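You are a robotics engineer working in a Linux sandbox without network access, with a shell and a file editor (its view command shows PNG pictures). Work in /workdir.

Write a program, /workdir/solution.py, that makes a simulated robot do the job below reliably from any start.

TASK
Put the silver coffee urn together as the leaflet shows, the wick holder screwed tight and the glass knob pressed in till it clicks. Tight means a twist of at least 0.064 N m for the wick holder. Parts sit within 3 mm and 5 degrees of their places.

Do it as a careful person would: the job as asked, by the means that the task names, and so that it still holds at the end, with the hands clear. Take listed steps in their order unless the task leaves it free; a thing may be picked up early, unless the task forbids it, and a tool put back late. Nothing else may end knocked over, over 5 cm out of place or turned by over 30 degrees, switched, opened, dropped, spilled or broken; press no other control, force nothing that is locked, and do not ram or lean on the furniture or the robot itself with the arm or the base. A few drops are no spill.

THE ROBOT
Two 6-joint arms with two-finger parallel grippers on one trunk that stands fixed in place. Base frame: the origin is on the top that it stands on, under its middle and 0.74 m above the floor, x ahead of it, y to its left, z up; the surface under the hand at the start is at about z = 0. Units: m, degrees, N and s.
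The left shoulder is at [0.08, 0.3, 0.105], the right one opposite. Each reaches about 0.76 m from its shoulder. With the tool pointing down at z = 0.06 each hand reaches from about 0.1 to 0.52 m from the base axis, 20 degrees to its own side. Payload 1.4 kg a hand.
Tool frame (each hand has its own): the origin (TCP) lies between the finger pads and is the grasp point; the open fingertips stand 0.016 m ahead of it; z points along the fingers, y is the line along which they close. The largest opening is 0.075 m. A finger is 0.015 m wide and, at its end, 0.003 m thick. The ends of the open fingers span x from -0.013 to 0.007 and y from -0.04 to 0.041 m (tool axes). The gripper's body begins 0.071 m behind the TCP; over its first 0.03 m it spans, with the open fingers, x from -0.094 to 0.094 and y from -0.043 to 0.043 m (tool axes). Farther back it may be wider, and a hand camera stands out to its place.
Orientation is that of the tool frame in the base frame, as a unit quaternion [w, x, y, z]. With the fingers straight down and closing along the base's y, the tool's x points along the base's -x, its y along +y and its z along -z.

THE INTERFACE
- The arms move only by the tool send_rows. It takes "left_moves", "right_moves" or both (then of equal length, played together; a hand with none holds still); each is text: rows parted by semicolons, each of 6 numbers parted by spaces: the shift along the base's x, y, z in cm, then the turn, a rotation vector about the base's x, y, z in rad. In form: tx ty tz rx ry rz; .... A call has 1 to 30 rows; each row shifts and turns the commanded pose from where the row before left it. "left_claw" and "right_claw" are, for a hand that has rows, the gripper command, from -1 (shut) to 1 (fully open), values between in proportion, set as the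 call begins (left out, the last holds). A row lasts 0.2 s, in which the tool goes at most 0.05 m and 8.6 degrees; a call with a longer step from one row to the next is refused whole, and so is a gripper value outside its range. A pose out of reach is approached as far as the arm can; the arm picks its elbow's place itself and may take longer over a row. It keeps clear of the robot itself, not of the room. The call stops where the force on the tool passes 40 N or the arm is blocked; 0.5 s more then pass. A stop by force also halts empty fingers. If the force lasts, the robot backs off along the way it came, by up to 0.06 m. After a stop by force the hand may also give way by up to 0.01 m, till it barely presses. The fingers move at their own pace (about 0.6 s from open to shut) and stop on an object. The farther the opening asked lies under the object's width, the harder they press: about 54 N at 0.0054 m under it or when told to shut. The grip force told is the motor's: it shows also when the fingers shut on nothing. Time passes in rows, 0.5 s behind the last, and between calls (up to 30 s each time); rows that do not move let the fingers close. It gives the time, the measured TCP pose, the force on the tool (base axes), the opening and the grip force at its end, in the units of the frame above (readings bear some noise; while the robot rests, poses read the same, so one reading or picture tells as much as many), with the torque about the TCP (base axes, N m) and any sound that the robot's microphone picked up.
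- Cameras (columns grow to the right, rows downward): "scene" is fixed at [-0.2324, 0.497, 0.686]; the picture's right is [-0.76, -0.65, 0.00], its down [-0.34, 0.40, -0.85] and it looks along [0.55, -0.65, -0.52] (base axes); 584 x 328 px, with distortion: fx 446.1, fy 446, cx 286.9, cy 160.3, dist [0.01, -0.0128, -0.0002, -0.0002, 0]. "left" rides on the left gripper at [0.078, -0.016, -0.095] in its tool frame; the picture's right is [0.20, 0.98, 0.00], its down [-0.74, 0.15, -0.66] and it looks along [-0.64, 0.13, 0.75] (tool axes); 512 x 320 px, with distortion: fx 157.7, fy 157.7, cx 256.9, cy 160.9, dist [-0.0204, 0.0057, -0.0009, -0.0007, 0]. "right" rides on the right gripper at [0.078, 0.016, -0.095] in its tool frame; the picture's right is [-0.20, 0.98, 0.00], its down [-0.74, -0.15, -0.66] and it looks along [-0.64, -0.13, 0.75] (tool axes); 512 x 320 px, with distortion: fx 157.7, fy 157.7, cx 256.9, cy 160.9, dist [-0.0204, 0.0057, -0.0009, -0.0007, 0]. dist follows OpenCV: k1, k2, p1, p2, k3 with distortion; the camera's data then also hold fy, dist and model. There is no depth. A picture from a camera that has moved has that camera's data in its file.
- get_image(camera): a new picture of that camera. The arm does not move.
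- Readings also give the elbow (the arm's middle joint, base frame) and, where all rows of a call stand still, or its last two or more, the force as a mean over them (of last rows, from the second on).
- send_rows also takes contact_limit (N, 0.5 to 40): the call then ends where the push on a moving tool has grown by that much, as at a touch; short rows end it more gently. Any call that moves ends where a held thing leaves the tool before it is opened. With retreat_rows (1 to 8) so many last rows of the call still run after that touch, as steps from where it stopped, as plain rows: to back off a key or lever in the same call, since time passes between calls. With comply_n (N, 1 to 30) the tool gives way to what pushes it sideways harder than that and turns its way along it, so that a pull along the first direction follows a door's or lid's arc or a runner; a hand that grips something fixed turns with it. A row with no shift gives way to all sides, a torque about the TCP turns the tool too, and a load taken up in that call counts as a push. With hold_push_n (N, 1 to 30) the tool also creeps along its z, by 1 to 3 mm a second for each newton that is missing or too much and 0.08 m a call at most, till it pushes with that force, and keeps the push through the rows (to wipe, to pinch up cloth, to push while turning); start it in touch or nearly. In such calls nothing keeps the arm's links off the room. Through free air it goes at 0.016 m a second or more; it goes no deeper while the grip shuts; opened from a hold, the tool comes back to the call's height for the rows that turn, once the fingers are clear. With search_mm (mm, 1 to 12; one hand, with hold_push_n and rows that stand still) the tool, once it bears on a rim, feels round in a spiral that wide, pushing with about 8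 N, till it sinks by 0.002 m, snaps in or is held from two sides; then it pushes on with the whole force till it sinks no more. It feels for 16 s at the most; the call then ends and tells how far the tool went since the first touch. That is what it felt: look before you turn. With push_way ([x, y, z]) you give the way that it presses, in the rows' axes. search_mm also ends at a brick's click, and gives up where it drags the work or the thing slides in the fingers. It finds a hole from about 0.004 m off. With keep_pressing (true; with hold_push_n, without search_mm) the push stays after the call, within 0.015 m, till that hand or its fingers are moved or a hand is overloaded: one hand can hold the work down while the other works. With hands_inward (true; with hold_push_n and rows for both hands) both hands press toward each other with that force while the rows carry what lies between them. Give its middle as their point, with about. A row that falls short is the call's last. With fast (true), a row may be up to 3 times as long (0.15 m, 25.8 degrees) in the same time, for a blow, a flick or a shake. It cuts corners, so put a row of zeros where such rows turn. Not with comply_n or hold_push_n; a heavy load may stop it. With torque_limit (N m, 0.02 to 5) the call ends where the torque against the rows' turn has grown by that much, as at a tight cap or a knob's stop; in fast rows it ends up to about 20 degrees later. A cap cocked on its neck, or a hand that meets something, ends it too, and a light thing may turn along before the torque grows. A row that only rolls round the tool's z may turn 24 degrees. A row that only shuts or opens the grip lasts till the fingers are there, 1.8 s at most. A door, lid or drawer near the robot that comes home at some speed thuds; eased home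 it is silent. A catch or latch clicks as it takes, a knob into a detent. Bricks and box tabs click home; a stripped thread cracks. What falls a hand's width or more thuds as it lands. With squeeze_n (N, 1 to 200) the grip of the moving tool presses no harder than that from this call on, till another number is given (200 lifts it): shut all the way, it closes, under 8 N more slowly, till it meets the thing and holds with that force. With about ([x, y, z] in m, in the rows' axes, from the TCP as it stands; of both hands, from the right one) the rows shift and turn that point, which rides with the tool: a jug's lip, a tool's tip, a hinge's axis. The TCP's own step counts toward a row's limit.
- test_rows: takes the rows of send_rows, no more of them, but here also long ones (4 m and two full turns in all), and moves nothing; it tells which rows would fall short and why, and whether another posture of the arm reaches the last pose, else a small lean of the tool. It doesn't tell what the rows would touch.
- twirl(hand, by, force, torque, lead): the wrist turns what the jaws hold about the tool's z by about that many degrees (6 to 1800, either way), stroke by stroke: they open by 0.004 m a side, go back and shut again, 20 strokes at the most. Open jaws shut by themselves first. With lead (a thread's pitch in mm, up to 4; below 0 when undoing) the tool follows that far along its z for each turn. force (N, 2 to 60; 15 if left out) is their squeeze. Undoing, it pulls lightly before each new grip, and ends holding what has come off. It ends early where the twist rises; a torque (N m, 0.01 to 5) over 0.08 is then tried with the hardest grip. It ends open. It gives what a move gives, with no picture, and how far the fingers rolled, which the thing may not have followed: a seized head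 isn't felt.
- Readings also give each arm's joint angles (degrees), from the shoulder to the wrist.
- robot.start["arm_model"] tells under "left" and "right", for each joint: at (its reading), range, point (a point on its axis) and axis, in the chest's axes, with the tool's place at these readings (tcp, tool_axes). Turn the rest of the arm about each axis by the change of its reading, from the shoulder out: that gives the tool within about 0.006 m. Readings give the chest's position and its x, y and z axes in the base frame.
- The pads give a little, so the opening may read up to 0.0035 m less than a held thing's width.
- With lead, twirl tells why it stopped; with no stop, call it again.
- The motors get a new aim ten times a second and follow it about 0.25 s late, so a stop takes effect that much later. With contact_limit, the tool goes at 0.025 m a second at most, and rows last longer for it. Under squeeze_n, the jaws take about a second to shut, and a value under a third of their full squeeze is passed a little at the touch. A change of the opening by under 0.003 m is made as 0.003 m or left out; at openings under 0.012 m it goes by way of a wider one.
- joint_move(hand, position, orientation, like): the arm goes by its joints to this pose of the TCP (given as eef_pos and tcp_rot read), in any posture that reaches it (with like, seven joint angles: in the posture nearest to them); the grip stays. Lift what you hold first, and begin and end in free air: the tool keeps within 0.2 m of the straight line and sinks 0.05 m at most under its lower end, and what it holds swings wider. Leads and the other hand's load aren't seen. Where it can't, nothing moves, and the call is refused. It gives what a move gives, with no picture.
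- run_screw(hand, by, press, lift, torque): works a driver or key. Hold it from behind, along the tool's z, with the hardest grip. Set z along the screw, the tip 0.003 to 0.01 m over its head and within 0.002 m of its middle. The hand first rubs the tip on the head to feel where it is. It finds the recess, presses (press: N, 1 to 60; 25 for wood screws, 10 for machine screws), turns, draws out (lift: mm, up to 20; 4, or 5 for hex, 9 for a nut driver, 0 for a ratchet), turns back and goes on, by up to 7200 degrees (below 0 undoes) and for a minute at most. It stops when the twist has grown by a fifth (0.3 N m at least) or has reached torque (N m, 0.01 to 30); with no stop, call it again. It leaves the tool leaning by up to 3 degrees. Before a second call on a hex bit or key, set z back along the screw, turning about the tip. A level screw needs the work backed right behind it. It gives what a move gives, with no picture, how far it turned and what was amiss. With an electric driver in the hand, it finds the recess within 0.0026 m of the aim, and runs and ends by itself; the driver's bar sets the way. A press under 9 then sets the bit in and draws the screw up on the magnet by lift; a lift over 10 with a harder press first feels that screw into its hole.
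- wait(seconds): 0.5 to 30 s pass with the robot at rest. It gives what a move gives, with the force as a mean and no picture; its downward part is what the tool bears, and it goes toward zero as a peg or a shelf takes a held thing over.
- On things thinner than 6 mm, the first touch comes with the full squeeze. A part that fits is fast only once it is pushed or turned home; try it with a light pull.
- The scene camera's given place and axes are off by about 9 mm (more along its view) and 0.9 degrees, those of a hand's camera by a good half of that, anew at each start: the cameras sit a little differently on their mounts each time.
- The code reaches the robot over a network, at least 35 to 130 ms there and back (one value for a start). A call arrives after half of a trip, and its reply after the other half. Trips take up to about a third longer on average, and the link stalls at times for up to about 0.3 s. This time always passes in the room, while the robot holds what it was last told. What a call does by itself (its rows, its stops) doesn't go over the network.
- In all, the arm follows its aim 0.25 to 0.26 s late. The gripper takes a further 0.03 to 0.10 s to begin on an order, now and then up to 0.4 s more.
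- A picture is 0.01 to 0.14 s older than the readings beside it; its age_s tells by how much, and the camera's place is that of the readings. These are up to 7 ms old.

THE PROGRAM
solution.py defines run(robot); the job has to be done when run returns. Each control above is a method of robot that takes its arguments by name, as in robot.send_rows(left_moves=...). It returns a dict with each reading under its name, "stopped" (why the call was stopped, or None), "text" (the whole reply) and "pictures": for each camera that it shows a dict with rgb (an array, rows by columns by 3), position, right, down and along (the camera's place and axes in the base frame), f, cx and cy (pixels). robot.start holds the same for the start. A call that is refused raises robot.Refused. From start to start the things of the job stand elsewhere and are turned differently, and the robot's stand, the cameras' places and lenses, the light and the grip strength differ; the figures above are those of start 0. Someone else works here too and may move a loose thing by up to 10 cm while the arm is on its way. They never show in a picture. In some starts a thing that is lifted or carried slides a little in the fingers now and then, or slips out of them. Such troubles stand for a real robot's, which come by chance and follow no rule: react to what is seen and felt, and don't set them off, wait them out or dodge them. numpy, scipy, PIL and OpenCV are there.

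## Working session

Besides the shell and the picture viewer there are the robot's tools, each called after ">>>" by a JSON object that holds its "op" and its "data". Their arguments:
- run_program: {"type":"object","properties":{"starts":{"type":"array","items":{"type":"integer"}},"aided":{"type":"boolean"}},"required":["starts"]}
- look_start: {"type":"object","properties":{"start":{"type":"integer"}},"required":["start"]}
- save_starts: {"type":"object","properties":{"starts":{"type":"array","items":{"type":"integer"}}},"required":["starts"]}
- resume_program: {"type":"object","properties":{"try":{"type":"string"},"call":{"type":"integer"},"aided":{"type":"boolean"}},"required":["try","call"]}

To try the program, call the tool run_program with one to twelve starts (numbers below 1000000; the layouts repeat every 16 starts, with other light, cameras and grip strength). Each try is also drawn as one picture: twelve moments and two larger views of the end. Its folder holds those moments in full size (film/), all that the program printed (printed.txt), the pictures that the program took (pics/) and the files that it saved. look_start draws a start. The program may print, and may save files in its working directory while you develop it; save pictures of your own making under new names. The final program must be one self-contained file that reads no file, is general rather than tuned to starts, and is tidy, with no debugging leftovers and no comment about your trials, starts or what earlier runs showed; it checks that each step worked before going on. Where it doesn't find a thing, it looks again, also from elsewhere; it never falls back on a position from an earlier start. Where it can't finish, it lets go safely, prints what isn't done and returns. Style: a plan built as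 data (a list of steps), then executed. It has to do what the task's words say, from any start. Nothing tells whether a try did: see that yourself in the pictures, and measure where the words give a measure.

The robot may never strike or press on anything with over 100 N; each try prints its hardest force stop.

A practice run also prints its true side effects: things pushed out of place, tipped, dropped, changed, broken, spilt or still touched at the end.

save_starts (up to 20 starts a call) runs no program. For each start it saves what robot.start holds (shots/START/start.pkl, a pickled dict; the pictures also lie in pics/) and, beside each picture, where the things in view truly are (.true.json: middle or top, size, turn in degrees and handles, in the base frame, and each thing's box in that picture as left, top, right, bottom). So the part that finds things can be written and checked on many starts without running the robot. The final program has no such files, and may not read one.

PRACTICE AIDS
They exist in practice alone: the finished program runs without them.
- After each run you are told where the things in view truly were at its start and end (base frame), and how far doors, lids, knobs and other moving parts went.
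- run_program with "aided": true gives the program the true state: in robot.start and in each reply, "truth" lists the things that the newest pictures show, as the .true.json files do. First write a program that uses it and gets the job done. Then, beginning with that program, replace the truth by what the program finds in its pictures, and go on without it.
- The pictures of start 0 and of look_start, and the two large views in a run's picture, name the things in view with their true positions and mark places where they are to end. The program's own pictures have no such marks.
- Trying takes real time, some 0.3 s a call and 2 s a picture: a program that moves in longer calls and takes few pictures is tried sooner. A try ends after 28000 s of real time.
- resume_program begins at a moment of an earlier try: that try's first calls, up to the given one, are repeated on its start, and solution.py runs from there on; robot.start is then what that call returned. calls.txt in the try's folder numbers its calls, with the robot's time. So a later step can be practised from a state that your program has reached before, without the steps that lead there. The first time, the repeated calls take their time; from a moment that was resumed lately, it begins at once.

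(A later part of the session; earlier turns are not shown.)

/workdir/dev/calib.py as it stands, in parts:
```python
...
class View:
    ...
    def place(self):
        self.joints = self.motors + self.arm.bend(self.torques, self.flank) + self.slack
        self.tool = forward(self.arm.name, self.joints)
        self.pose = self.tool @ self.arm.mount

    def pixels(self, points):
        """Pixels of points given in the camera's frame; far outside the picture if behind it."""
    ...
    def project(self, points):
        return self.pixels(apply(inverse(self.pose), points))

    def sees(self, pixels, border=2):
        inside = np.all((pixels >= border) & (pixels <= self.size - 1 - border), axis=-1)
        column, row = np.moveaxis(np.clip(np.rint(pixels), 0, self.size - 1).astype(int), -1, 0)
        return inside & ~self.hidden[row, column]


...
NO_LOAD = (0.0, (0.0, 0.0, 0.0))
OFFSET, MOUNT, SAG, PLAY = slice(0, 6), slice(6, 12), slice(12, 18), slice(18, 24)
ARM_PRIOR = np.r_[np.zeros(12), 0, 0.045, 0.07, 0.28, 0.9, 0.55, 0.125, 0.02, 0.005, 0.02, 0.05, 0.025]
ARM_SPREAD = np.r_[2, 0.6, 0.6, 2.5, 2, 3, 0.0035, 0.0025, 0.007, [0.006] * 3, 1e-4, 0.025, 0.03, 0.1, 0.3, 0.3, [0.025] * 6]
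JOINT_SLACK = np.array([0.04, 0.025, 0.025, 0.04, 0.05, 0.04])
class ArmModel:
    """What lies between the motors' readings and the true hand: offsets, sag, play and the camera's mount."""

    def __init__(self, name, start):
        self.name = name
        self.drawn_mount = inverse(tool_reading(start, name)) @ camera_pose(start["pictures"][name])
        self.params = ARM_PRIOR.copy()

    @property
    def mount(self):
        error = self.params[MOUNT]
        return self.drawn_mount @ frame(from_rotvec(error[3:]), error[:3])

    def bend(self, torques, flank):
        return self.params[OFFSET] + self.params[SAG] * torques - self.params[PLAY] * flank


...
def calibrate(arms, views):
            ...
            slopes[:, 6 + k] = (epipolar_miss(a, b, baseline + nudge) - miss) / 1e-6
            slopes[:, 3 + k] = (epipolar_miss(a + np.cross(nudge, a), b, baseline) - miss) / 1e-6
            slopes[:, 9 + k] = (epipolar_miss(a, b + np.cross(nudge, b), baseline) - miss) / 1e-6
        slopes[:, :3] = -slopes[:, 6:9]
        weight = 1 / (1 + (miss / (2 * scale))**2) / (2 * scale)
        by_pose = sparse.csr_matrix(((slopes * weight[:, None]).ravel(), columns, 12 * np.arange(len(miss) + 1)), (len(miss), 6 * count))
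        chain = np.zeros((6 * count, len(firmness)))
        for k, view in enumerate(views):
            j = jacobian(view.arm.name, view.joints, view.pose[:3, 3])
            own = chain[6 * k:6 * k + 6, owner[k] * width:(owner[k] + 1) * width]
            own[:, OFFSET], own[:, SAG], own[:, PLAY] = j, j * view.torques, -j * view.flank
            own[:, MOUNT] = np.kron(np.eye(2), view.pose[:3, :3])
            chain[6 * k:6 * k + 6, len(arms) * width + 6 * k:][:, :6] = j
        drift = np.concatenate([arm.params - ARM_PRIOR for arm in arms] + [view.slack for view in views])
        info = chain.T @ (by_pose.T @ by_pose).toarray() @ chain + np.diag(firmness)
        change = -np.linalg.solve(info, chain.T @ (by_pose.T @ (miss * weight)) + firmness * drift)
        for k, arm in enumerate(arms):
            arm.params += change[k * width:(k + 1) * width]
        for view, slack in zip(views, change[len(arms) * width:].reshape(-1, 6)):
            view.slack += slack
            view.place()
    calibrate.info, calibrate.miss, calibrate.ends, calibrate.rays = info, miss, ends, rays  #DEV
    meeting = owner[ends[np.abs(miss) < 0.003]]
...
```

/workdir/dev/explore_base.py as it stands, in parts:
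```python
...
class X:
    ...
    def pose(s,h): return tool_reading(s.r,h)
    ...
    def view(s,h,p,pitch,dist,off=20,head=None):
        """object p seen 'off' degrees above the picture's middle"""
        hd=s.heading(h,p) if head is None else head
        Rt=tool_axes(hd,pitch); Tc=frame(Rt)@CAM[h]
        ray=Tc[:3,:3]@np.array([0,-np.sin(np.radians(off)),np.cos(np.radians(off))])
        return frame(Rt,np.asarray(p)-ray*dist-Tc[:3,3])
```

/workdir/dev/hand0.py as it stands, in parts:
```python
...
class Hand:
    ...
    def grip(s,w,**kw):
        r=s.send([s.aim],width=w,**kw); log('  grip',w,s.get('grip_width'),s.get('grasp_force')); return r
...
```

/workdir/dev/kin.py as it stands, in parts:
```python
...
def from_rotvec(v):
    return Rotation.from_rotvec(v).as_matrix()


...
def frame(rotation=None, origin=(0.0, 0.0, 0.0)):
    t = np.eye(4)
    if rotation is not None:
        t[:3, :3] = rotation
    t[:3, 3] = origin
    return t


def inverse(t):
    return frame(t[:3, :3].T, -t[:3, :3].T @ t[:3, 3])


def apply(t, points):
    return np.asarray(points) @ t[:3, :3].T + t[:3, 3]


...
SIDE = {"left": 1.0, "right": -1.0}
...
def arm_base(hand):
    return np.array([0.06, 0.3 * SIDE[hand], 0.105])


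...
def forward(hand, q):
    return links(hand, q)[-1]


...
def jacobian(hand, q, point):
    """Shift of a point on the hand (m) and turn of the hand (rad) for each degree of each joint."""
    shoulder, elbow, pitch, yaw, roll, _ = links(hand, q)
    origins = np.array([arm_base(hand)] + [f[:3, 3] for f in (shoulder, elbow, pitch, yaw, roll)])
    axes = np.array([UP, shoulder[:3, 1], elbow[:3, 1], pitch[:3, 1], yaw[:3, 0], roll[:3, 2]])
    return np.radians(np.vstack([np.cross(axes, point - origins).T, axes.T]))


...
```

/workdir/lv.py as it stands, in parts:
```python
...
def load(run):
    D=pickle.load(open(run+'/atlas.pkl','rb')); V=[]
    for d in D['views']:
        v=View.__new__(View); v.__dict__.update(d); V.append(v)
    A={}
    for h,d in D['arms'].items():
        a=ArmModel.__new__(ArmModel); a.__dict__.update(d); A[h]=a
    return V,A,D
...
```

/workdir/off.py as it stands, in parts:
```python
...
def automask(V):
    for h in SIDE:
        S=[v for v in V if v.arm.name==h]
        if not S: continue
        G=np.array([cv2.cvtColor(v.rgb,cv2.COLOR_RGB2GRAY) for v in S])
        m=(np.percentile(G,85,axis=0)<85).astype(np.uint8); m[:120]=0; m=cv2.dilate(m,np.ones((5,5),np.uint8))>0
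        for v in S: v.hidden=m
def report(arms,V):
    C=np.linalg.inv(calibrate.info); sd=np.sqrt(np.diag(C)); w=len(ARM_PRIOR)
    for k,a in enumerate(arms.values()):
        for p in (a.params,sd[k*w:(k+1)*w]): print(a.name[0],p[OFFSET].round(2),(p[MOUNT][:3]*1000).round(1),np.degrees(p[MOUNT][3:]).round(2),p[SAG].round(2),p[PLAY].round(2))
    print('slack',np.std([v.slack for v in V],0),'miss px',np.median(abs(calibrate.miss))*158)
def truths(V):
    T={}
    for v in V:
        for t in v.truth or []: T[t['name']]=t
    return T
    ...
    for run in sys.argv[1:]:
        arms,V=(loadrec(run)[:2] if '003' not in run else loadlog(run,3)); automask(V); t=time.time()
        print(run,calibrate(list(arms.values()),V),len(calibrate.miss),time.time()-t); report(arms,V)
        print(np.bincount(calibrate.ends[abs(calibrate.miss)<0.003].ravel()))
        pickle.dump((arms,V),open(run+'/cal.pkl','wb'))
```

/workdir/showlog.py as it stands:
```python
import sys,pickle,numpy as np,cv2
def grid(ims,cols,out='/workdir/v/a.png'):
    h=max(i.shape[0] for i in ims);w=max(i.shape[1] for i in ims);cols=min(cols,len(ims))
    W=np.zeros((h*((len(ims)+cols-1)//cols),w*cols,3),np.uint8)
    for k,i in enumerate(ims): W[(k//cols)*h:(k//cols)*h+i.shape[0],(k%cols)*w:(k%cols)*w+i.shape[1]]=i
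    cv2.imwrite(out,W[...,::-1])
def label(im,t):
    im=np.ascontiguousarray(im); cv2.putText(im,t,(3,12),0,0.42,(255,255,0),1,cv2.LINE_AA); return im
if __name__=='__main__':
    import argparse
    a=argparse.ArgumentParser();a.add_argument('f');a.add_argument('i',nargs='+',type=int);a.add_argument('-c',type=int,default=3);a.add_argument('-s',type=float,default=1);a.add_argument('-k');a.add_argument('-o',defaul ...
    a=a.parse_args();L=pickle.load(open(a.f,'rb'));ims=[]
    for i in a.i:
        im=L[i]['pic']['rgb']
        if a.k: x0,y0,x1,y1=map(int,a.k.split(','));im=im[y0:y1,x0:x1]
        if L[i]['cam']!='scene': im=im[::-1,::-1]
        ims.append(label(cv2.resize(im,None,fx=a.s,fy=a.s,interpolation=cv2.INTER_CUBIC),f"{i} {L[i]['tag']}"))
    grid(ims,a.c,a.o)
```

View /workdir/v/a.png

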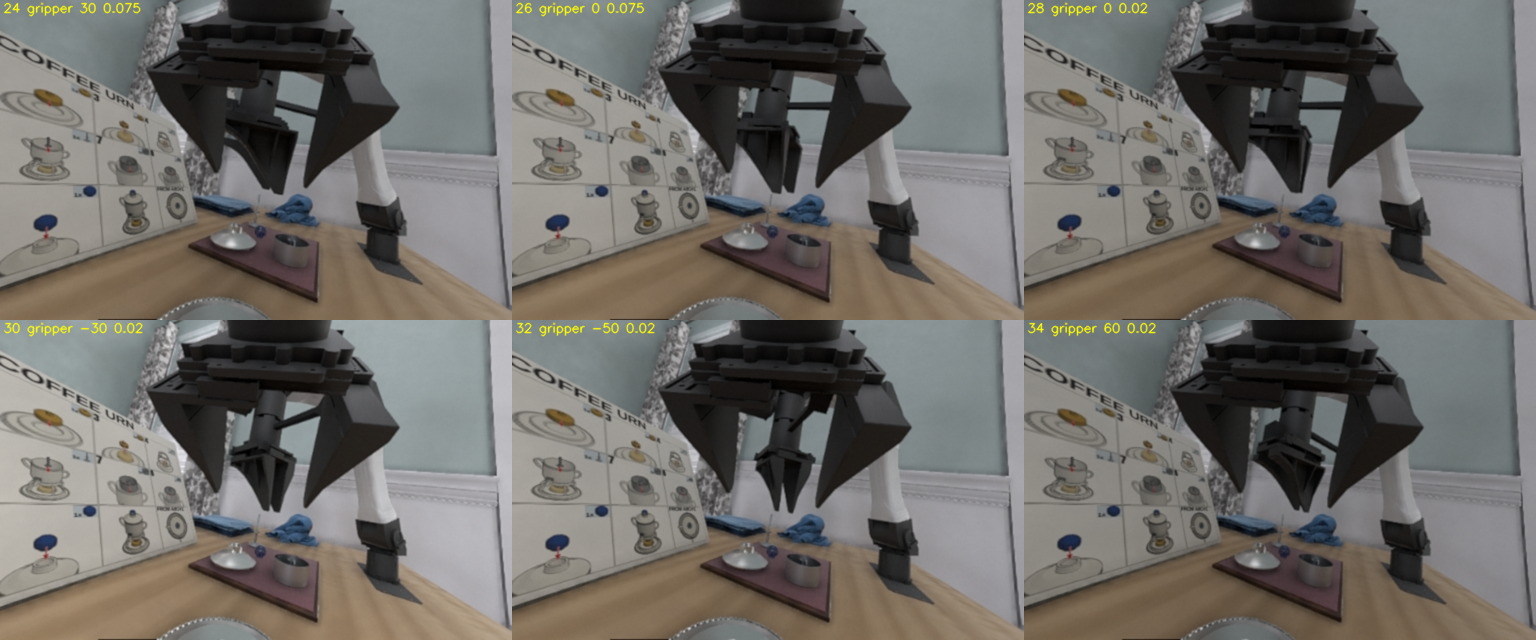

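```bash
cd /workdir && cat > dev/grip.py <<'E'
from calib import *  #DEV

# ------------------------------------------------------------ gripper shape
FINGER_SECTIONS = np.array([[16, -6, 6, 2.5], [8, -12, 7, 3], [-10, -22, 7, 5.5], [-52, -60, 9, 22], [-72, -85, 10, 24]]) / 1000
PALM = np.array([[x, y, z] for x in (-0.094, 0.028) for y in (-0.045, 0.045) for z in (-0.071, -0.101)])


def finger_corners(width, side):
    """Corners of the finger's cross-sections, from the tip up, in the tool's frame."""
    return np.array([[[x, side * (width / 2 + y), z] for x in (far, near) for y in (0, thick)]
                     for z, far, near, thick in FINGER_SECTIONS])


def gripper_mask(view):
    mask, to_camera = np.zeros(view.rgb.shape[:2], np.uint8), inverse(view.arm.mount)
    solids = [PALM] + [corners[k:k + 2].reshape(-1, 3) for corners in (finger_corners(view.width, -1), finger_corners(view.width, 1))
                       for k in range(len(FINGER_SECTIONS) - 1)]
    for solid in solids:
        cv2.fillConvexPoly(mask, cv2.convexHull(np.int32(16 * view.pixels(apply(to_camera, solid)))), 1, shift=4)
    return cv2.dilate(mask, cv2.getStructuringElement(cv2.MORPH_ELLIPSE, (7, 7))) > 0
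E
cat > t6.py <<'E'
from off import *
from grip import *
ims=[]
for run,idx in (('003_start3',(0,30)),('007_start16',(0,20)),('007_start28',(0,20))):
    arms,V=pickle.load(open(f'runs/{run}/cal.pkl','rb'))
    for i in idx:
        v=V[i]; m=gripper_mask(v); im=v.rgb.copy(); c,_=cv2.findContours(np.uint8(m),cv2.RETR_LIST,cv2.CHAIN_APPROX_NONE); cv2.drawContours(im,c,-1,(255,0,0),1); ims.append(im)
grid(ims,3)
E
python3 t6.py
cat > prof.py <<'E'
from off import *
from grip import *
from scipy.optimize import minimize
def prep(v):
    v.hidden=gripper_mask(v); f=cv2.GaussianBlur(np.sqrt(v.rgb.astype(np.float32)/255),(0,0),0.6)
    gx,gy=cv2.Sobel(f,-1,1,0)/8,cv2.Sobel(f,-1,0,1)/8
    v.ten=np.dstack([(gx*gx).sum(2),(gx*gy).sum(2),(gy*gy).sum(2)])
def response(v,c,r,z,n=48):
    a=np.arange(n)*2*np.pi/n; r=np.asarray(r)[...,None]; z=np.asarray(z)[...,None]
    P=np.stack(np.broadcast_arrays(c[0]+r*np.cos(a),c[1]+r*np.sin(a),z),-1); T=np.stack([-np.sin(a),np.cos(a),0*a],-1)
    p=v.project(P); t=v.project(P+1e-5*T)-p; t/=np.linalg.norm(t,axis=-1,keepdims=True)+1e-12
    G=cv2.remap(v.ten,p.reshape(-1,n,2).astype(np.float32),None,cv2.INTER_LINEAR).reshape(p.shape[:-1]+(3,))
    nn=G[...,0]*t[...,1]**2-2*G[...,1]*t[...,0]*t[...,1]+G[...,2]*t[...,0]**2; tt=G[...,0]+G[...,2]-nn
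    s=np.sqrt(np.maximum(nn-4*tt,0)); ok=v.sees(p)
    return np.sqrt(s)*ok,ok
def hough(V,c,R,Z):
    r,z=np.meshgrid(R,Z); S=0;N=0
    for v in V:
        s,ok=response(v,c,r,z); S=S+s.sum(-1); N=N+ok.sum(-1)
    return S/np.maximum(N,1)
if __name__=='__main__':
    arms,V=pickle.load(open('runs/003_start3/cal.pkl','rb')); T=truths(V)
    for v in V: prep(v)
    ims=[]; C={}
    for name,t in T.items():
        if 'size' not in t or name.split()[-1] not in 'plinth burner stand pot stem basket plate lid holder knob' or 'napkin' in name: continue
        c=np.array(t['centre']); z0,z1=t['foot_top_z']; R0=min(t['size'][0]/2,0.047 if 'pot' in name else 1)
        W=[v for v in V if v.sees(v.project(c)) and np.linalg.norm(v.pose[:3,3]-c)<0.27]
        R=np.arange(0.002,R0+.004,.001);Z=np.arange(z0-.003,z1+.004,.001)
        H=hough(W,c,R,Z); best=np.dstack(np.unravel_index(np.argsort(-H.ravel())[:25],H.shape))[0]
        f=lambda x: -sum(response(v,x[:2]*1e-3+c[:2],R[best[:,1]],Z[best[:,0]])[0].sum() for v in W)
        x=minimize(f,[0,0],method='Nelder-Mead',options=dict(initial_simplex=[[0,0],[1,0],[0,1]],xatol=.05,fatol=1)).x
        c[:2]+=x*1e-3; C[name]=c
        R=np.arange(0.001,R0+.004,.00025);Z=np.arange(z0-.003,z1+.004,.00025); H=np.vstack([hough(W,c,R,Z[i:i+40]) for i in range(0,len(Z),40)])
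        pk=np.argwhere((H==ndimage.maximum_filter(H,7))&(H>H.max()*.55)); pk=sorted(pk,key=lambda p:-H[tuple(p)])[:9]
        print(name,len(W),x.round(2),[(round(R[j]*1e3,1),round((Z[i]-z0)*1e3,1),round(H[i,j]*100)) for i,j in pk])
        im=cv2.applyColorMap(np.uint8(255*(H/H.max())**1.5),cv2.COLORMAP_INFERNO)[::-1,:,::-1]; s=min(300/im.shape[1],450/im.shape[0]); ims.append(label(cv2.resize(im,None,fx=s,fy=s),name))
    grid(ims,5,'v/b.png'); pickle.dump(C,open('runs/003_start3/C.pkl','wb'))
E
python3 prof.py | sed 's/np.float64//g'
```

```text
urn plinth 12 [-5.47  4.53] [((56.8), (2.3), 15), ((55.8), (5.0), 15), ((53.8), (8.3), 14), ((47.8), (13.8), 14), ((59.8), (1.5), 13), ((54.8), (-2.8), 13), ((19.5), (12.3), 12), ((49.2), (17.8), 12), ((62.8), (7.3), 11)]
spirit burner 7 [-1.36 -1.69] [((25.2), (2.3), 11), ((25.0), (-0.7), 11), ((13.8), (16.3), 10), ((13.8), (17.3), 10), ((25.5), (5.8), 10), ((16.2), (3.8), 9), ((4.5), (30.5), 9), ((15.8), (5.5), 9), ((15.2), (8.0), 9)]
urn stand 9 [-5.61  4.99] [((43.0), (1.8), 26), ((44.5), (-0.5), 26), ((41.8), (4.0), 26), ((47.0), (-3.0), 26), ((41.8), (8.5), 25), ((43.5), (5.3), 25), ((43.3), (7.0), 24), ((47.8), (2.0), 24), ((45.8), (5.3), 24)]
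urn pot 14 [-0.85 -0.98] [((37.5), (81.8), 12), ((36.0), (81.5), 12), ((33.0), (84.3), 12), ((34.8), (80.0), 12), ((36.3), (80.3), 12), ((38.8), (79.8), 12), ((26.8), (88.0), 11), ((25.5), (88.3), 11), ((28.2), (87.0), 11)]
pump stem 17 [-6.25 -0.95] [((18.5), (1.0), 22), ((9.0), (39.3), 13)]
coffee basket 14 [-9.82 10.77] [((18.0), (32.8), 17), ((20.0), (32.8), 17), ((1.0), (31.0), 13), ((3.5), (33.0), 12), ((33.2), (14.0), 12), ((32.8), (10.8), 11), ((30.0), (3.5), 10), ((29.8), (2.5), 10), ((4.0), (15.3), 10)]
spreader plate 4 [-0.2 -0.1] [((22.8), (2.0), 15), ((24.8), (-0.5), 15), ((23.8), (1.0), 15), ((26.8), (-3.0), 15), ((21.5), (4.5), 14), ((29.5), (-3.0), 12), ((34.8), (-3.0), 9), ((13.5), (12.5), 9), ((30.5), (2.3), 9)]
urn lid 17 [-2.94  0.61] [((40.2), (2.8), 14), ((42.0), (3.0), 14), ((43.0), (-1.0), 14), ((45.8), (3.0), 13), ((47.0), (4.5), 13), ((46.2), (-2.0), 13), ((15.2), (31.0), 13), ((16.5), (32.8), 13), ((2.8), (31.8), 13)]
wick holder 15 [-0.49 -0.51] [((4.8), (4.3), 13), ((4.0), (8.3), 12), ((1.0), (16.3), 10), ((16.5), (-3.0), 9), ((1.0), (11.5), 9), ((14.5), (-3.0), 9), ((12.8), (0.3), 9), ((14.5), (2.0), 8), ((9.8), (1.8), 8)]
glass knob 16 [-0.21  0.72] [((1.5), (22.0), 8), ((2.5), (23.5), 8), ((10.5), (0.5), 7), ((4.2), (21.0), 7), ((10.5), (7.8), 7), ((6.5), (-2.5), 7), ((14.8), (-2.0), 7), ((7.5), (9.8), 7), ((5.2), (18.3), 7)]
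```

View /workdir/v/a.png

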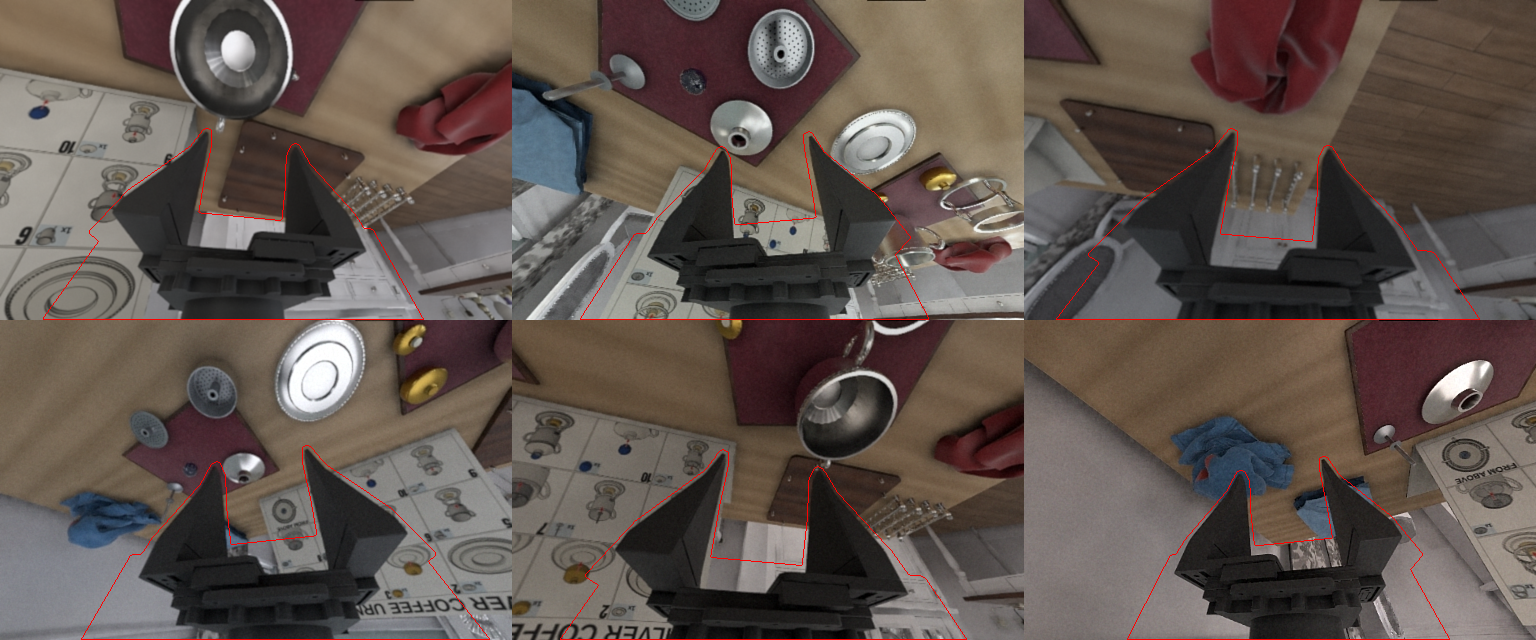

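View /workdir/v/b.png

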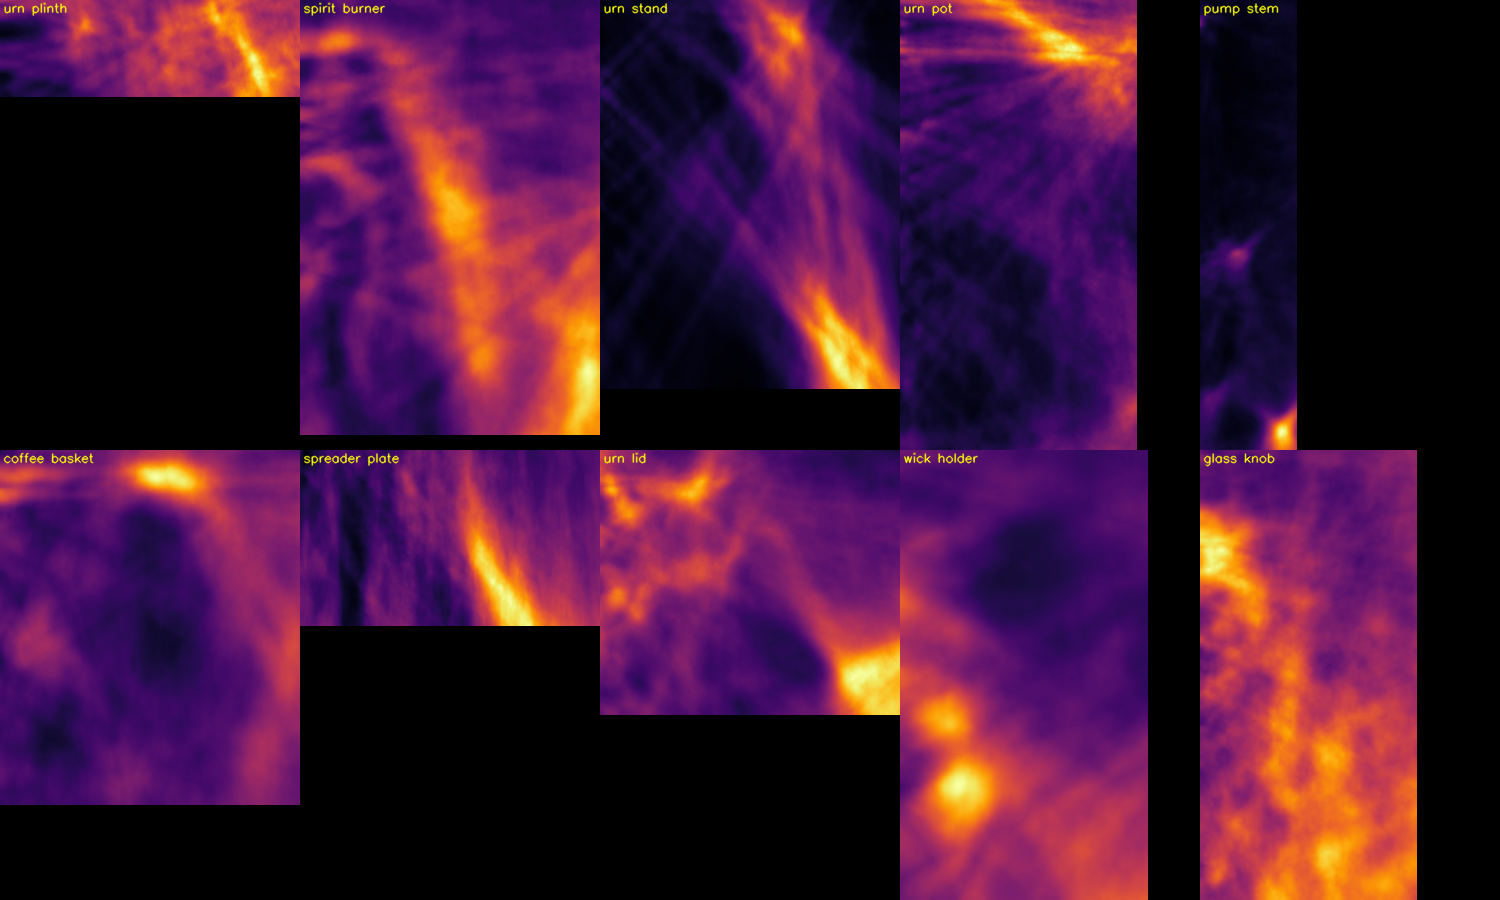

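```bash
cd /workdir && cat > t7.py <<'E'
from prof import *
def crop(v,c,rad,circles,size=300,pose=None):
    p=v.project(c); h=max(12,rad*v.focal[0]/max(apply(inverse(v.pose),c)[2],.03)*1.0); s=size/(2*h)
    A=np.array([[-s,0,size/2+s*p[0]],[0,-s,size/2+s*p[1]]])
    im=cv2.warpAffine(v.rgb,A,(size,size),flags=cv2.INTER_CUBIC)
    a=np.linspace(0,2*np.pi,40,endpoint=False)
    for r,z in circles:
        P=np.column_stack([r*np.cos(a),r*np.sin(a),0*a+z]); P=apply(pose,P) if pose is not None else P+[c[0],c[1],0]
        for q in v.project(P)@A[:,:2].T+A[:,2]:
            if abs(q).max()<1e4: cv2.circle(im,tuple(np.int32(q*8)),8,(0,255,0),-1,cv2.LINE_AA,3)
    return im
if __name__=='__main__':
    arms,V=pickle.load(open('runs/003_start3/cal.pkl','rb')); T=truths(V); ims=[]
    for name,cs,idx in (('urn plinth',[(.062,0.003)],(9,19,20,21,30)),('coffee basket',[(.03,.04)],(19,30,31,32,33)),('urn pot',[(.044,.096)],(0,1,2,9,14))):
        for i in idx: ims.append(label(crop(V[i],np.array(T[name]['centre']),.09,cs),str(i)))
    grid(ims,5)
E
python3 t7.py
```

```text
(no output)
```

View /workdir/v/a.png

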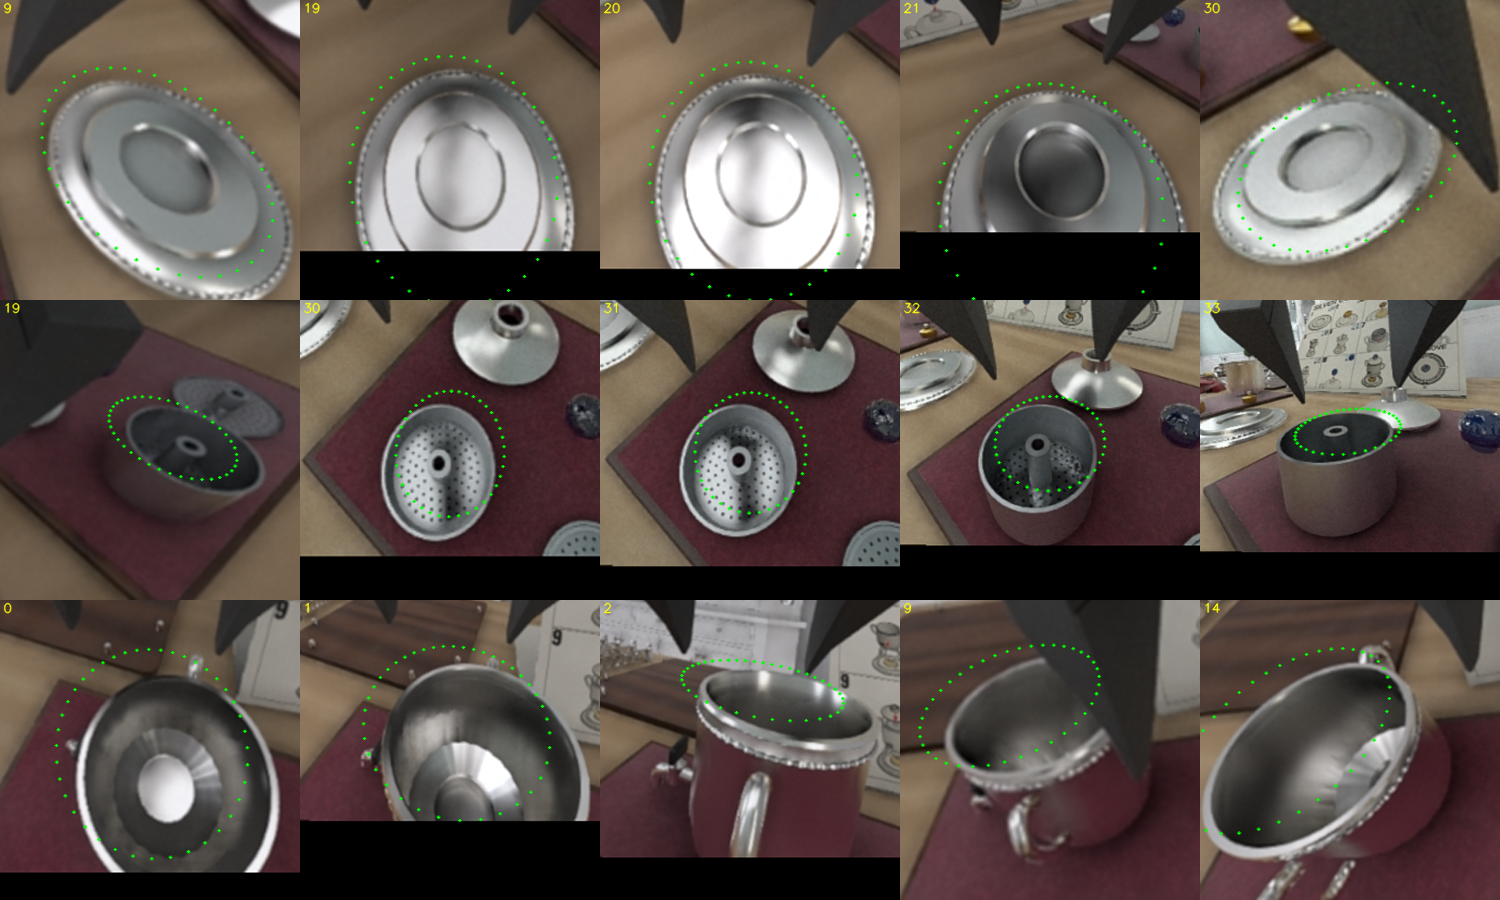

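```bash
cd /workdir && cat > t8.py <<'E'
from prof import *
import itertools
RIM={'urn plinth':(.0405,.014),'coffee basket':(.030,.032),'urn lid':(.0435,.009),'spreader plate':(.031,.002),'pump stem':(.018,.001),'urn stand':(.036,.062),'spirit burner':(.0225,.018),'wick holder':(.013,.012)}
def fit(V,c,r):
    best=None
    G=np.array(list(itertools.product(np.arange(-14,15,2),np.arange(-14,15,2),np.arange(-14,15,2))))*1e-3
    sc=np.zeros(len(G))
    a=np.arange(32)*2*np.pi/32
    for v in V:
        P=(c+G)[:,None,:]+np.column_stack([r*np.cos(a),r*np.sin(a),0*a]); p=v.project(P)
        g=cv2.remap(cv2.GaussianBlur(np.sqrt(np.sqrt(v.ten[...,0]+v.ten[...,2])),(0,0),1),p.astype(np.float32),None,cv2.INTER_LINEAR); sc+=(g*v.sees(p)).sum(1)
    x0=np.r_[G[sc.argmax()]*1e3,0]
    f=lambda x: -sum(response(v,c[:2]+x[:2]*1e-3,r+x[3]*1e-3,c[2]+x[2]*1e-3)[0].sum() for v in V)
    return minimize(f,x0,method='Nelder-Mead',options=dict(initial_simplex=x0+np.vstack([np.zeros(4),np.eye(4)]),xatol=.05,fatol=.1)).x
for run in sys.argv[1:]:
    arms,V=pickle.load(open(run+'/cal.pkl','rb')); T=truths(V); print(run)
    for v in V: prep(v)
    for n,(r,z) in RIM.items():
        c=np.array(T[n]['centre']); c[2]=T[n]['foot_top_z'][0]+z
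        for h in SIDE:
            W=[v for v in V if v.arm.name==h and v.sees(v.project(c)) and np.linalg.norm(v.pose[:3,3]-c)<0.33]
            if len(W)>3: print('  ',n,h,len(W),c,fit(W,c,r).round(1))
E
python3 t8.py runs/003_start3 runs/007_start22 runs/007_start16
```

```text
runs/003_start3
   urn plinth left 10 [0.262 0.094 0.014] [ 6.4  8.3 -5.2  1.1]
   urn plinth right 7 [0.262 0.094 0.014] [-12.5   3.5 -13.4  -0.6]
   coffee basket left 5 [ 0.249 -0.1    0.04 ] [-10.7   1.1   1.   -2.1]
   coffee basket right 10 [ 0.249 -0.1    0.04 ] [-9.2 -0.7  0.9 -0.7]
   urn lid right 18 [ 0.355 -0.085  0.017] [-10.3   0.4  -1.9   0.2]
   pump stem right 17 [ 0.37  -0.23   0.009] [-10.3   0.3   3.3  -0. ]
   urn stand left 9 [0.208 0.345 0.07 ] [-9.7  1.5  1.3  0.1]
   spirit burner left 7 [0.229 0.235 0.026] [-10.8   1.5  -0.2  -0.3]
   wick holder left 19 [0.321 0.216 0.02 ] [-10.9   1.8  -1.1   0.2]
runs/007_start22
   urn plinth left 6 [0.286 0.085 0.014] [ 7.5  1.9 -4.5  0.1]
   coffee basket right 4 [ 0.248 -0.042  0.04 ] [ 7.6 -2.  -6.2 -0.9]
   urn lid right 6 [ 0.355 -0.085  0.017] [ 7.5  0.3 -9.6  0.4]
   spreader plate right 5 [ 0.228 -0.23   0.01 ] [ 7.4 -0.2 -4.9  0.5]
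   pump stem right 11 [ 0.329 -0.22   0.009] [ 7.2 -0.4 -3.7  0.2]
   wick holder left 10 [0.309 0.234 0.02 ] [ 8.6  1.6 -7.   0.2]
runs/007_start16
   urn plinth right 5 [ 0.275 -0.305  0.014] [12.6 14.8  0.2  0.4]
   urn lid right 4 [ 0.355 -0.485  0.017] [21.4 20.3 -3.9  0.1]
   urn stand right 4 [ 0.229 -0.038  0.07 ] [-0.1 11.5  0.3  0.2]
   spirit burner right 9 [ 0.354 -0.181  0.026] [ 5.5 18.5 -1.9 -0.8]
   wick holder right 7 [ 0.286 -0.202  0.02 ] [ 6.9 15.4 -1.4 -0.4]
```

```bash
cd /workdir && python3 - <<'E'
s=open('dev/calib.py').read()
s=s.replace("OFFSET, MOUNT, SAG, PLAY = slice(0, 6), slice(6, 12), slice(12, 18), slice(18, 24)","OFFSET, MOUNT, SAG, PLAY, FOOT = (slice(k, k + 6) for k in range(0, 30, 6))")
s=s.replace("0.02, 0.05, 0.025]","0.02, 0.05, 0.025, np.zeros(6)]").replace("[0.025] * 6]","[0.025] * 6, [0.01] * 3, 0.01, 0.01, 1e-5]")
s=s.replace("""        self.tool = forward(self.arm.name, self.joints)
""","""        self.tool = self.arm.foot @ forward(self.arm.name, self.joints)
""")
s=s.replace("""    def bend(self, torques""","""    @property
    def foot(self):
        error, base = self.params[FOOT], arm_base(self.name)
        return frame(from_rotvec(error[3:]), base + error[:3]) @ frame(None, -base)

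    def bend(self, torques""")
s=s.replace("""            j = jacobian(view.arm.name, view.joints, view.pose[:3, 3])
""","""            eye = apply(inverse(view.arm.foot), view.pose[:3, 3])
            j = jacobian(view.arm.name, view.joints, eye)
""")
s=s.replace("""            own[:, MOUNT] = np.kron(np.eye(2), view.pose[:3, :3])
""","""            own[:, MOUNT] = np.kron(np.eye(2), view.pose[:3, :3])
            own[:, FOOT] = np.eye(6)
            own[:3, FOOT][:, 3:] = np.cross(np.eye(3), eye - arm_base(view.arm.name)).T
""")
open('dev/calib.py','w').write(s)
s=open('off.py').read()
s=s.replace("p[PLAY].round(2))","(p[FOOT][:3]*1000).round(1),np.degrees(p[FOOT][3:5]).round(2))").replace("automask(V); t=","[setattr(v,'hidden',gripper_mask(v)) for v in V]; t=").replace("from calib import *","from grip import *").replace("        print(np.bincount","        #print(np.bincount")
open('off.py','w').write(s)
s=open('dev/grip.py').read()
s=s.replace("for x in (-0.094, 0.028) for y in (-0.045, 0.045) for z in (-0.071, -0.101)])","for x, y in ((-0.094, -0.045), (-0.094, 0.045), (0.012, -0.045), (0.012, 0.045), (0.029, -0.033), (0.029, 0.033))\n                 for z in (-0.071, -0.101)])")
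open('dev/grip.py','w').write(s)
E
python3 off.py runs/003_start3 runs/007_start*;python3 t8.py runs/003_start3 runs/007_start22 runs/007_start16
```

```text
runs/003_start3 {'left': 41994, 'right': 35174} 51442 8.87850546836853
l [-0.47 -0.08 -0.11  2.21  2.16  1.52] [ 4.1  1.7 -3.7] [-0.07  0.42  0.22] [0.   0.07 0.07 0.29 0.95 0.55] [-0.4 -2.5 -0.9] [0.01 0.  ]
l [0.98 0.07 0.14 0.11 0.16 0.33] [0.8 0.2 0.3] [0.1  0.25 0.27] [0.   0.01 0.02 0.04 0.27 0.3 ] [8.7 7.1 7.4] [0.39 0.41]
r [ 0.29  0.17  0.02  1.64 -0.23  1.81] [ 1.9 -2.2 -3.8] [-0.03 -0.32 -0.37] [0.   0.05 0.07 0.34 1.21 0.55] [0.4 2.5 0.9] [ 0.02 -0.01]
r [0.98 0.09 0.15 0.1  0.09 0.33] [0.8 0.2 0.3] [0.06 0.23 0.26] [0.   0.01 0.02 0.04 0.2  0.3 ] [8.7 7.1 7.4] [0.39 0.41]
slack [0.05  0.018 0.023 0.039 0.035 0.029] miss px 0.12696687017298186
runs/007_start16 {'left': 9191, 'right': 19963} 18572 4.424373149871826
l [ 1.43  0.21 -0.18  4.31 -0.93 -0.19] [-0.2 -0.6  6.3] [0.29 0.1  0.09] [0.   0.05 0.04 0.32 1.01 0.58] [ 7.2  4.8 -1.4] [0.03 0.11]
l [0.97 0.13 0.28 0.19 0.04 0.34] [0.8 0.4 0.4] [0.06 0.22 0.26] [0.   0.01 0.03 0.05 0.17 0.29] [8.7 7.1 7.4] [0.39 0.41]
r [ 1.63  0.02 -0.09 -3.67  0.51 -4.76] [-3.3  1.   1.3] [-0.13  0.06  0.22] [0.   0.05 0.06 0.26 0.81 0.57] [-7.2 -4.8  1.4] [ 0.02 -0.11]
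r [0.97 0.11 0.25 0.15 0.04 0.34] [0.8 0.3 0.3] [0.05 0.22 0.25] [0.   0.01 0.03 0.05 0.17 0.29] [8.7 7.1 7.4] [0.39 0.41]
slack [0.027 0.008 0.008 0.017 0.033 0.026] miss px 0.13630257920602137
runs/007_start21 {'left': 23701, 'right': 19443} 26912 4.321815490722656
l [ 0.15  0.31 -0.29 -1.28 -0.67 -5.52] [-0.1 -0.4 -3.4] [ 0.16 -0.22 -0.09] [0.   0.04 0.07 0.22 1.14 0.57] [-1.4  0.2 -1.3] [ 0.01 -0.08]
l [0.98 0.1  0.23 0.14 0.04 0.34] [0.8 0.3 0.3] [0.05 0.22 0.25] [0.   0.01 0.02 0.05 0.17 0.29] [8.7 7.1 7.4] [0.39 0.41]
r [-0.74  0.28 -0.12 -0.85  2.59  0.37] [-4.6  1.2 -5.7] [-0.28 -0.05  0.09] [0.   0.05 0.05 0.22 0.99 0.65] [ 1.4 -0.2  1.3] [0.03 0.08]
r [0.98 0.1  0.25 0.16 0.04 0.34] [0.8 0.3 0.3] [0.05 0.22 0.25] [0.   0.01 0.02 0.05 0.17 0.29] [8.7 7.1 7.4] [0.39 0.41]
slack [0.026 0.008 0.008 0.014 0.043 0.029] miss px 0.13213025875928106
runs/007_start22 {'left': 20962, 'right': 21198} 26608 4.565300464630127
l [-0.32  0.23 -0.23 -2.27  1.45 -2.13] [-3.3  1.6 -7.9] [-0.2  -0.66 -0.44] [0.   0.05 0.06 0.3  1.09 0.59] [-1.6 -1.3 -0.3] [0.02 0.2 ]
l [0.98 0.11 0.24 0.15 0.04 0.34] [0.8 0.3 0.3] [0.05 0.22 0.25] [0.   0.01 0.03 0.05 0.17 0.29] [8.7 7.1 7.4] [0.39 0.41]
r [-0.31  0.65  0.41 -2.71  1.89  4.43] [ 2.  -1.2 -7.6] [-0.22 -0.26 -0.37] [0.   0.03 0.05 0.23 0.87 0.61] [1.6 1.3 0.3] [-0.01 -0.21]
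r [0.98 0.1  0.24 0.15 0.04 0.33] [0.8 0.3 0.3] [0.05 0.22 0.25] [0.   0.01 0.02 0.05 0.16 0.29] [8.7 7.1 7.4] [0.39 0.41]
slack [0.02  0.008 0.01  0.02  0.034 0.015] miss px 0.12642641658959816
runs/007_start28 {'left': 18601, 'right': 16261} 22610 4.445269346237183
l [ 0.12  0.28  0.5  -0.08  0.01  1.46] [-1.6 -1.7  6.9] [ 0.09 -0.37 -0.3 ] [0.   0.04 0.06 0.22 0.94 0.49] [0.2 1.7 0.1] [ 0.04 -0.07]
l [0.97 0.1  0.24 0.14 0.04 0.34] [0.7 0.3 0.3] [0.05 0.22 0.25] [0.   0.01 0.02 0.05 0.17 0.29] [8.7 7.1 7.4] [0.39 0.41]
r [-0.03  0.14 -0.   -0.05  1.22 -0.8 ] [ -1.7  -3.4 -12.3] [0.46 0.05 0.09] [0.   0.05 0.06 0.33 0.92 0.61] [-0.2 -1.7 -0.1] [-0.05  0.08]
r [0.97 0.11 0.25 0.16 0.04 0.33] [0.8 0.3 0.3] [0.05 0.22 0.25] [0.   0.01 0.03 0.05 0.17 0.29] [8.7 7.1 7.4] [0.39 0.41]
slack [0.022 0.007 0.007 0.013 0.026 0.014] miss px 0.13570329964002426
runs/003_start3
   urn plinth left 10 [0.262 0.094 0.014] [ 6.6  7.2 -5.7  1.1]
   urn plinth right 7 [0.262 0.094 0.014] [-11.5   2.9 -13.9  -0.5]
   coffee basket left 5 [ 0.249 -0.1    0.04 ] [-9.4 -0.2  0.  -2. ]
   coffee basket right 10 [ 0.249 -0.1    0.04 ] [-7.9 -0.6  0.  -0.9]
   urn lid right 18 [ 0.355 -0.085  0.017] [-9.5  0.7 -2.5 -0. ]
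   pump stem right 17 [ 0.37  -0.23   0.009] [-9.   1.   2.2  0. ]
   urn stand left 9 [0.208 0.345 0.07 ] [-10.4   0.1   0.4   0.1]
   spirit burner left 7 [0.229 0.235 0.026] [-10.9   0.2  -1.1  -0.3]
   wick holder left 19 [0.321 0.216 0.02 ] [-11.1   0.8  -2.    0.1]
runs/007_start22
   urn plinth left 6 [0.286 0.085 0.014] [ 7.   1.7 -4.4  0.2]
   coffee basket right 4 [ 0.248 -0.042  0.04 ] [ 8.  -0.8 -5.9 -1. ]
   urn lid right 6 [ 0.355 -0.085  0.017] [ 7.9  2.1 -9.   0.4]
   spreader plate right 5 [ 0.228 -0.23   0.01 ] [ 8.2  1.1 -4.   0.4]
   pump stem right 10 [ 0.329 -0.22   0.009] [ 8.   1.4 -2.9  0.1]
   urn stand left 4 [0.252 0.369 0.07 ] [ 7.9  1.3 -4.   0.2]
   wick holder left 10 [0.309 0.234 0.02 ] [ 7.2  1.7 -6.1  0.1]
runs/007_start16
   urn plinth right 6 [ 0.275 -0.305  0.014] [ 6.3  5.5 -1.1  0.6]
   urn lid right 4 [ 0.355 -0.485  0.017] [11.9  8.3 -5.3  0.4]
   urn stand right 4 [ 0.229 -0.038  0.07 ] [  2.1  11.9 -10.8  -0.5]
   spirit burner right 8 [ 0.354 -0.181  0.026] [ 2.8  8.1 -3.8 -0.5]
   wick holder right 7 [ 0.286 -0.202  0.02 ] [ 2.7  6.3 -2.1 -0.4]
```

```bash
cd /workdir && sed -i 's/\[0.01\] \* 3, 0.01, 0.01, 1e-5\]/[0.01] * 3, 0.002, 0.002, 1e-5]/' dev/calib.py && python3 off.py runs/003_start3 runs/007_start* >/dev/null && python3 - <<'E'
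s=open('prof.py').read()
s=s.replace("c=np.array(t['centre']); z0","c=np.array(t['centre'])+[-.010,.0004-.0155*('pot' in name),0]; z0")
open('prof.py','w').write(s)
E
python3 prof.py | sed 's/np.float64//g; s/(\([0-9.-]*\))/\1/g'
```

```text
urn plinth 12 [-0.82 -0.34] [(61.5, 5.5, 21), (25.2, 13.8, 21), (41.2, 13.8, 21), (23.0, 11.5, 19), (43.3, 11.5, 18), (59.0, 9.8, 16), (44.8, 9.0, 15), (64.0, -1.5, 15), (23.2, 7.3, 14)]
spirit burner 6 [-0.82 -0.27] [(22.3, 16.8, 28), (4.5, 30.3, 18), (23.0, 9.5, 17), (23.2, 4.8, 17), (24.0, 0.8, 15)]
urn stand 6 [-0.3   0.22] [(36.3, 61.8, 32), (43.0, 6.0, 30), (49.5, 4.3, 29), (30.5, 59.3, 29), (50.5, -3.0, 27), (50.2, -1.2, 27), (32.2, 62.5, 26), (41.5, 13.0, 25), (33.8, 45.0, 25)]
urn pot 17 [-0.35  0.22] [(39.8, 86.5, 25), (43.3, 85.3, 21), (44.0, 78.5, 17)]
pump stem 15 [0.76 0.77] [(18.0, 3.5, 34)]
coffee basket 15 [ 1.14 -0.5 ] [(3.0, 32.3, 40), (28.0, 32.3, 34), (6.5, 32.3, 33), (29.8, 32.0, 32)]
spreader plate 3 [ 0.75 -0.07] [(3.0, 14.5, 57), (31.0, 4.3, 45)]
urn lid 18 [0.42 0.18] [(43.5, 6.8, 35), (9.5, 32.3, 31), (13.3, 32.8, 22)]
wick holder 16 [-0.55  0.24] [(3.8, 20.0, 29), (13.3, 9.5, 27), (4.2, 11.8, 18), (3.8, 15.8, 17)]
glass knob 15 [0.17 0.12] [(12.5, 22.3, 14), (12.0, 6.0, 14), (13.3, 15.0, 12), (13.0, 12.8, 12), (9.8, 24.3, 11), (7.8, -0.5, 11), (2.0, 26.0, 11), (8.8, 22.5, 10), (2.8, 21.3, 10)]
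```

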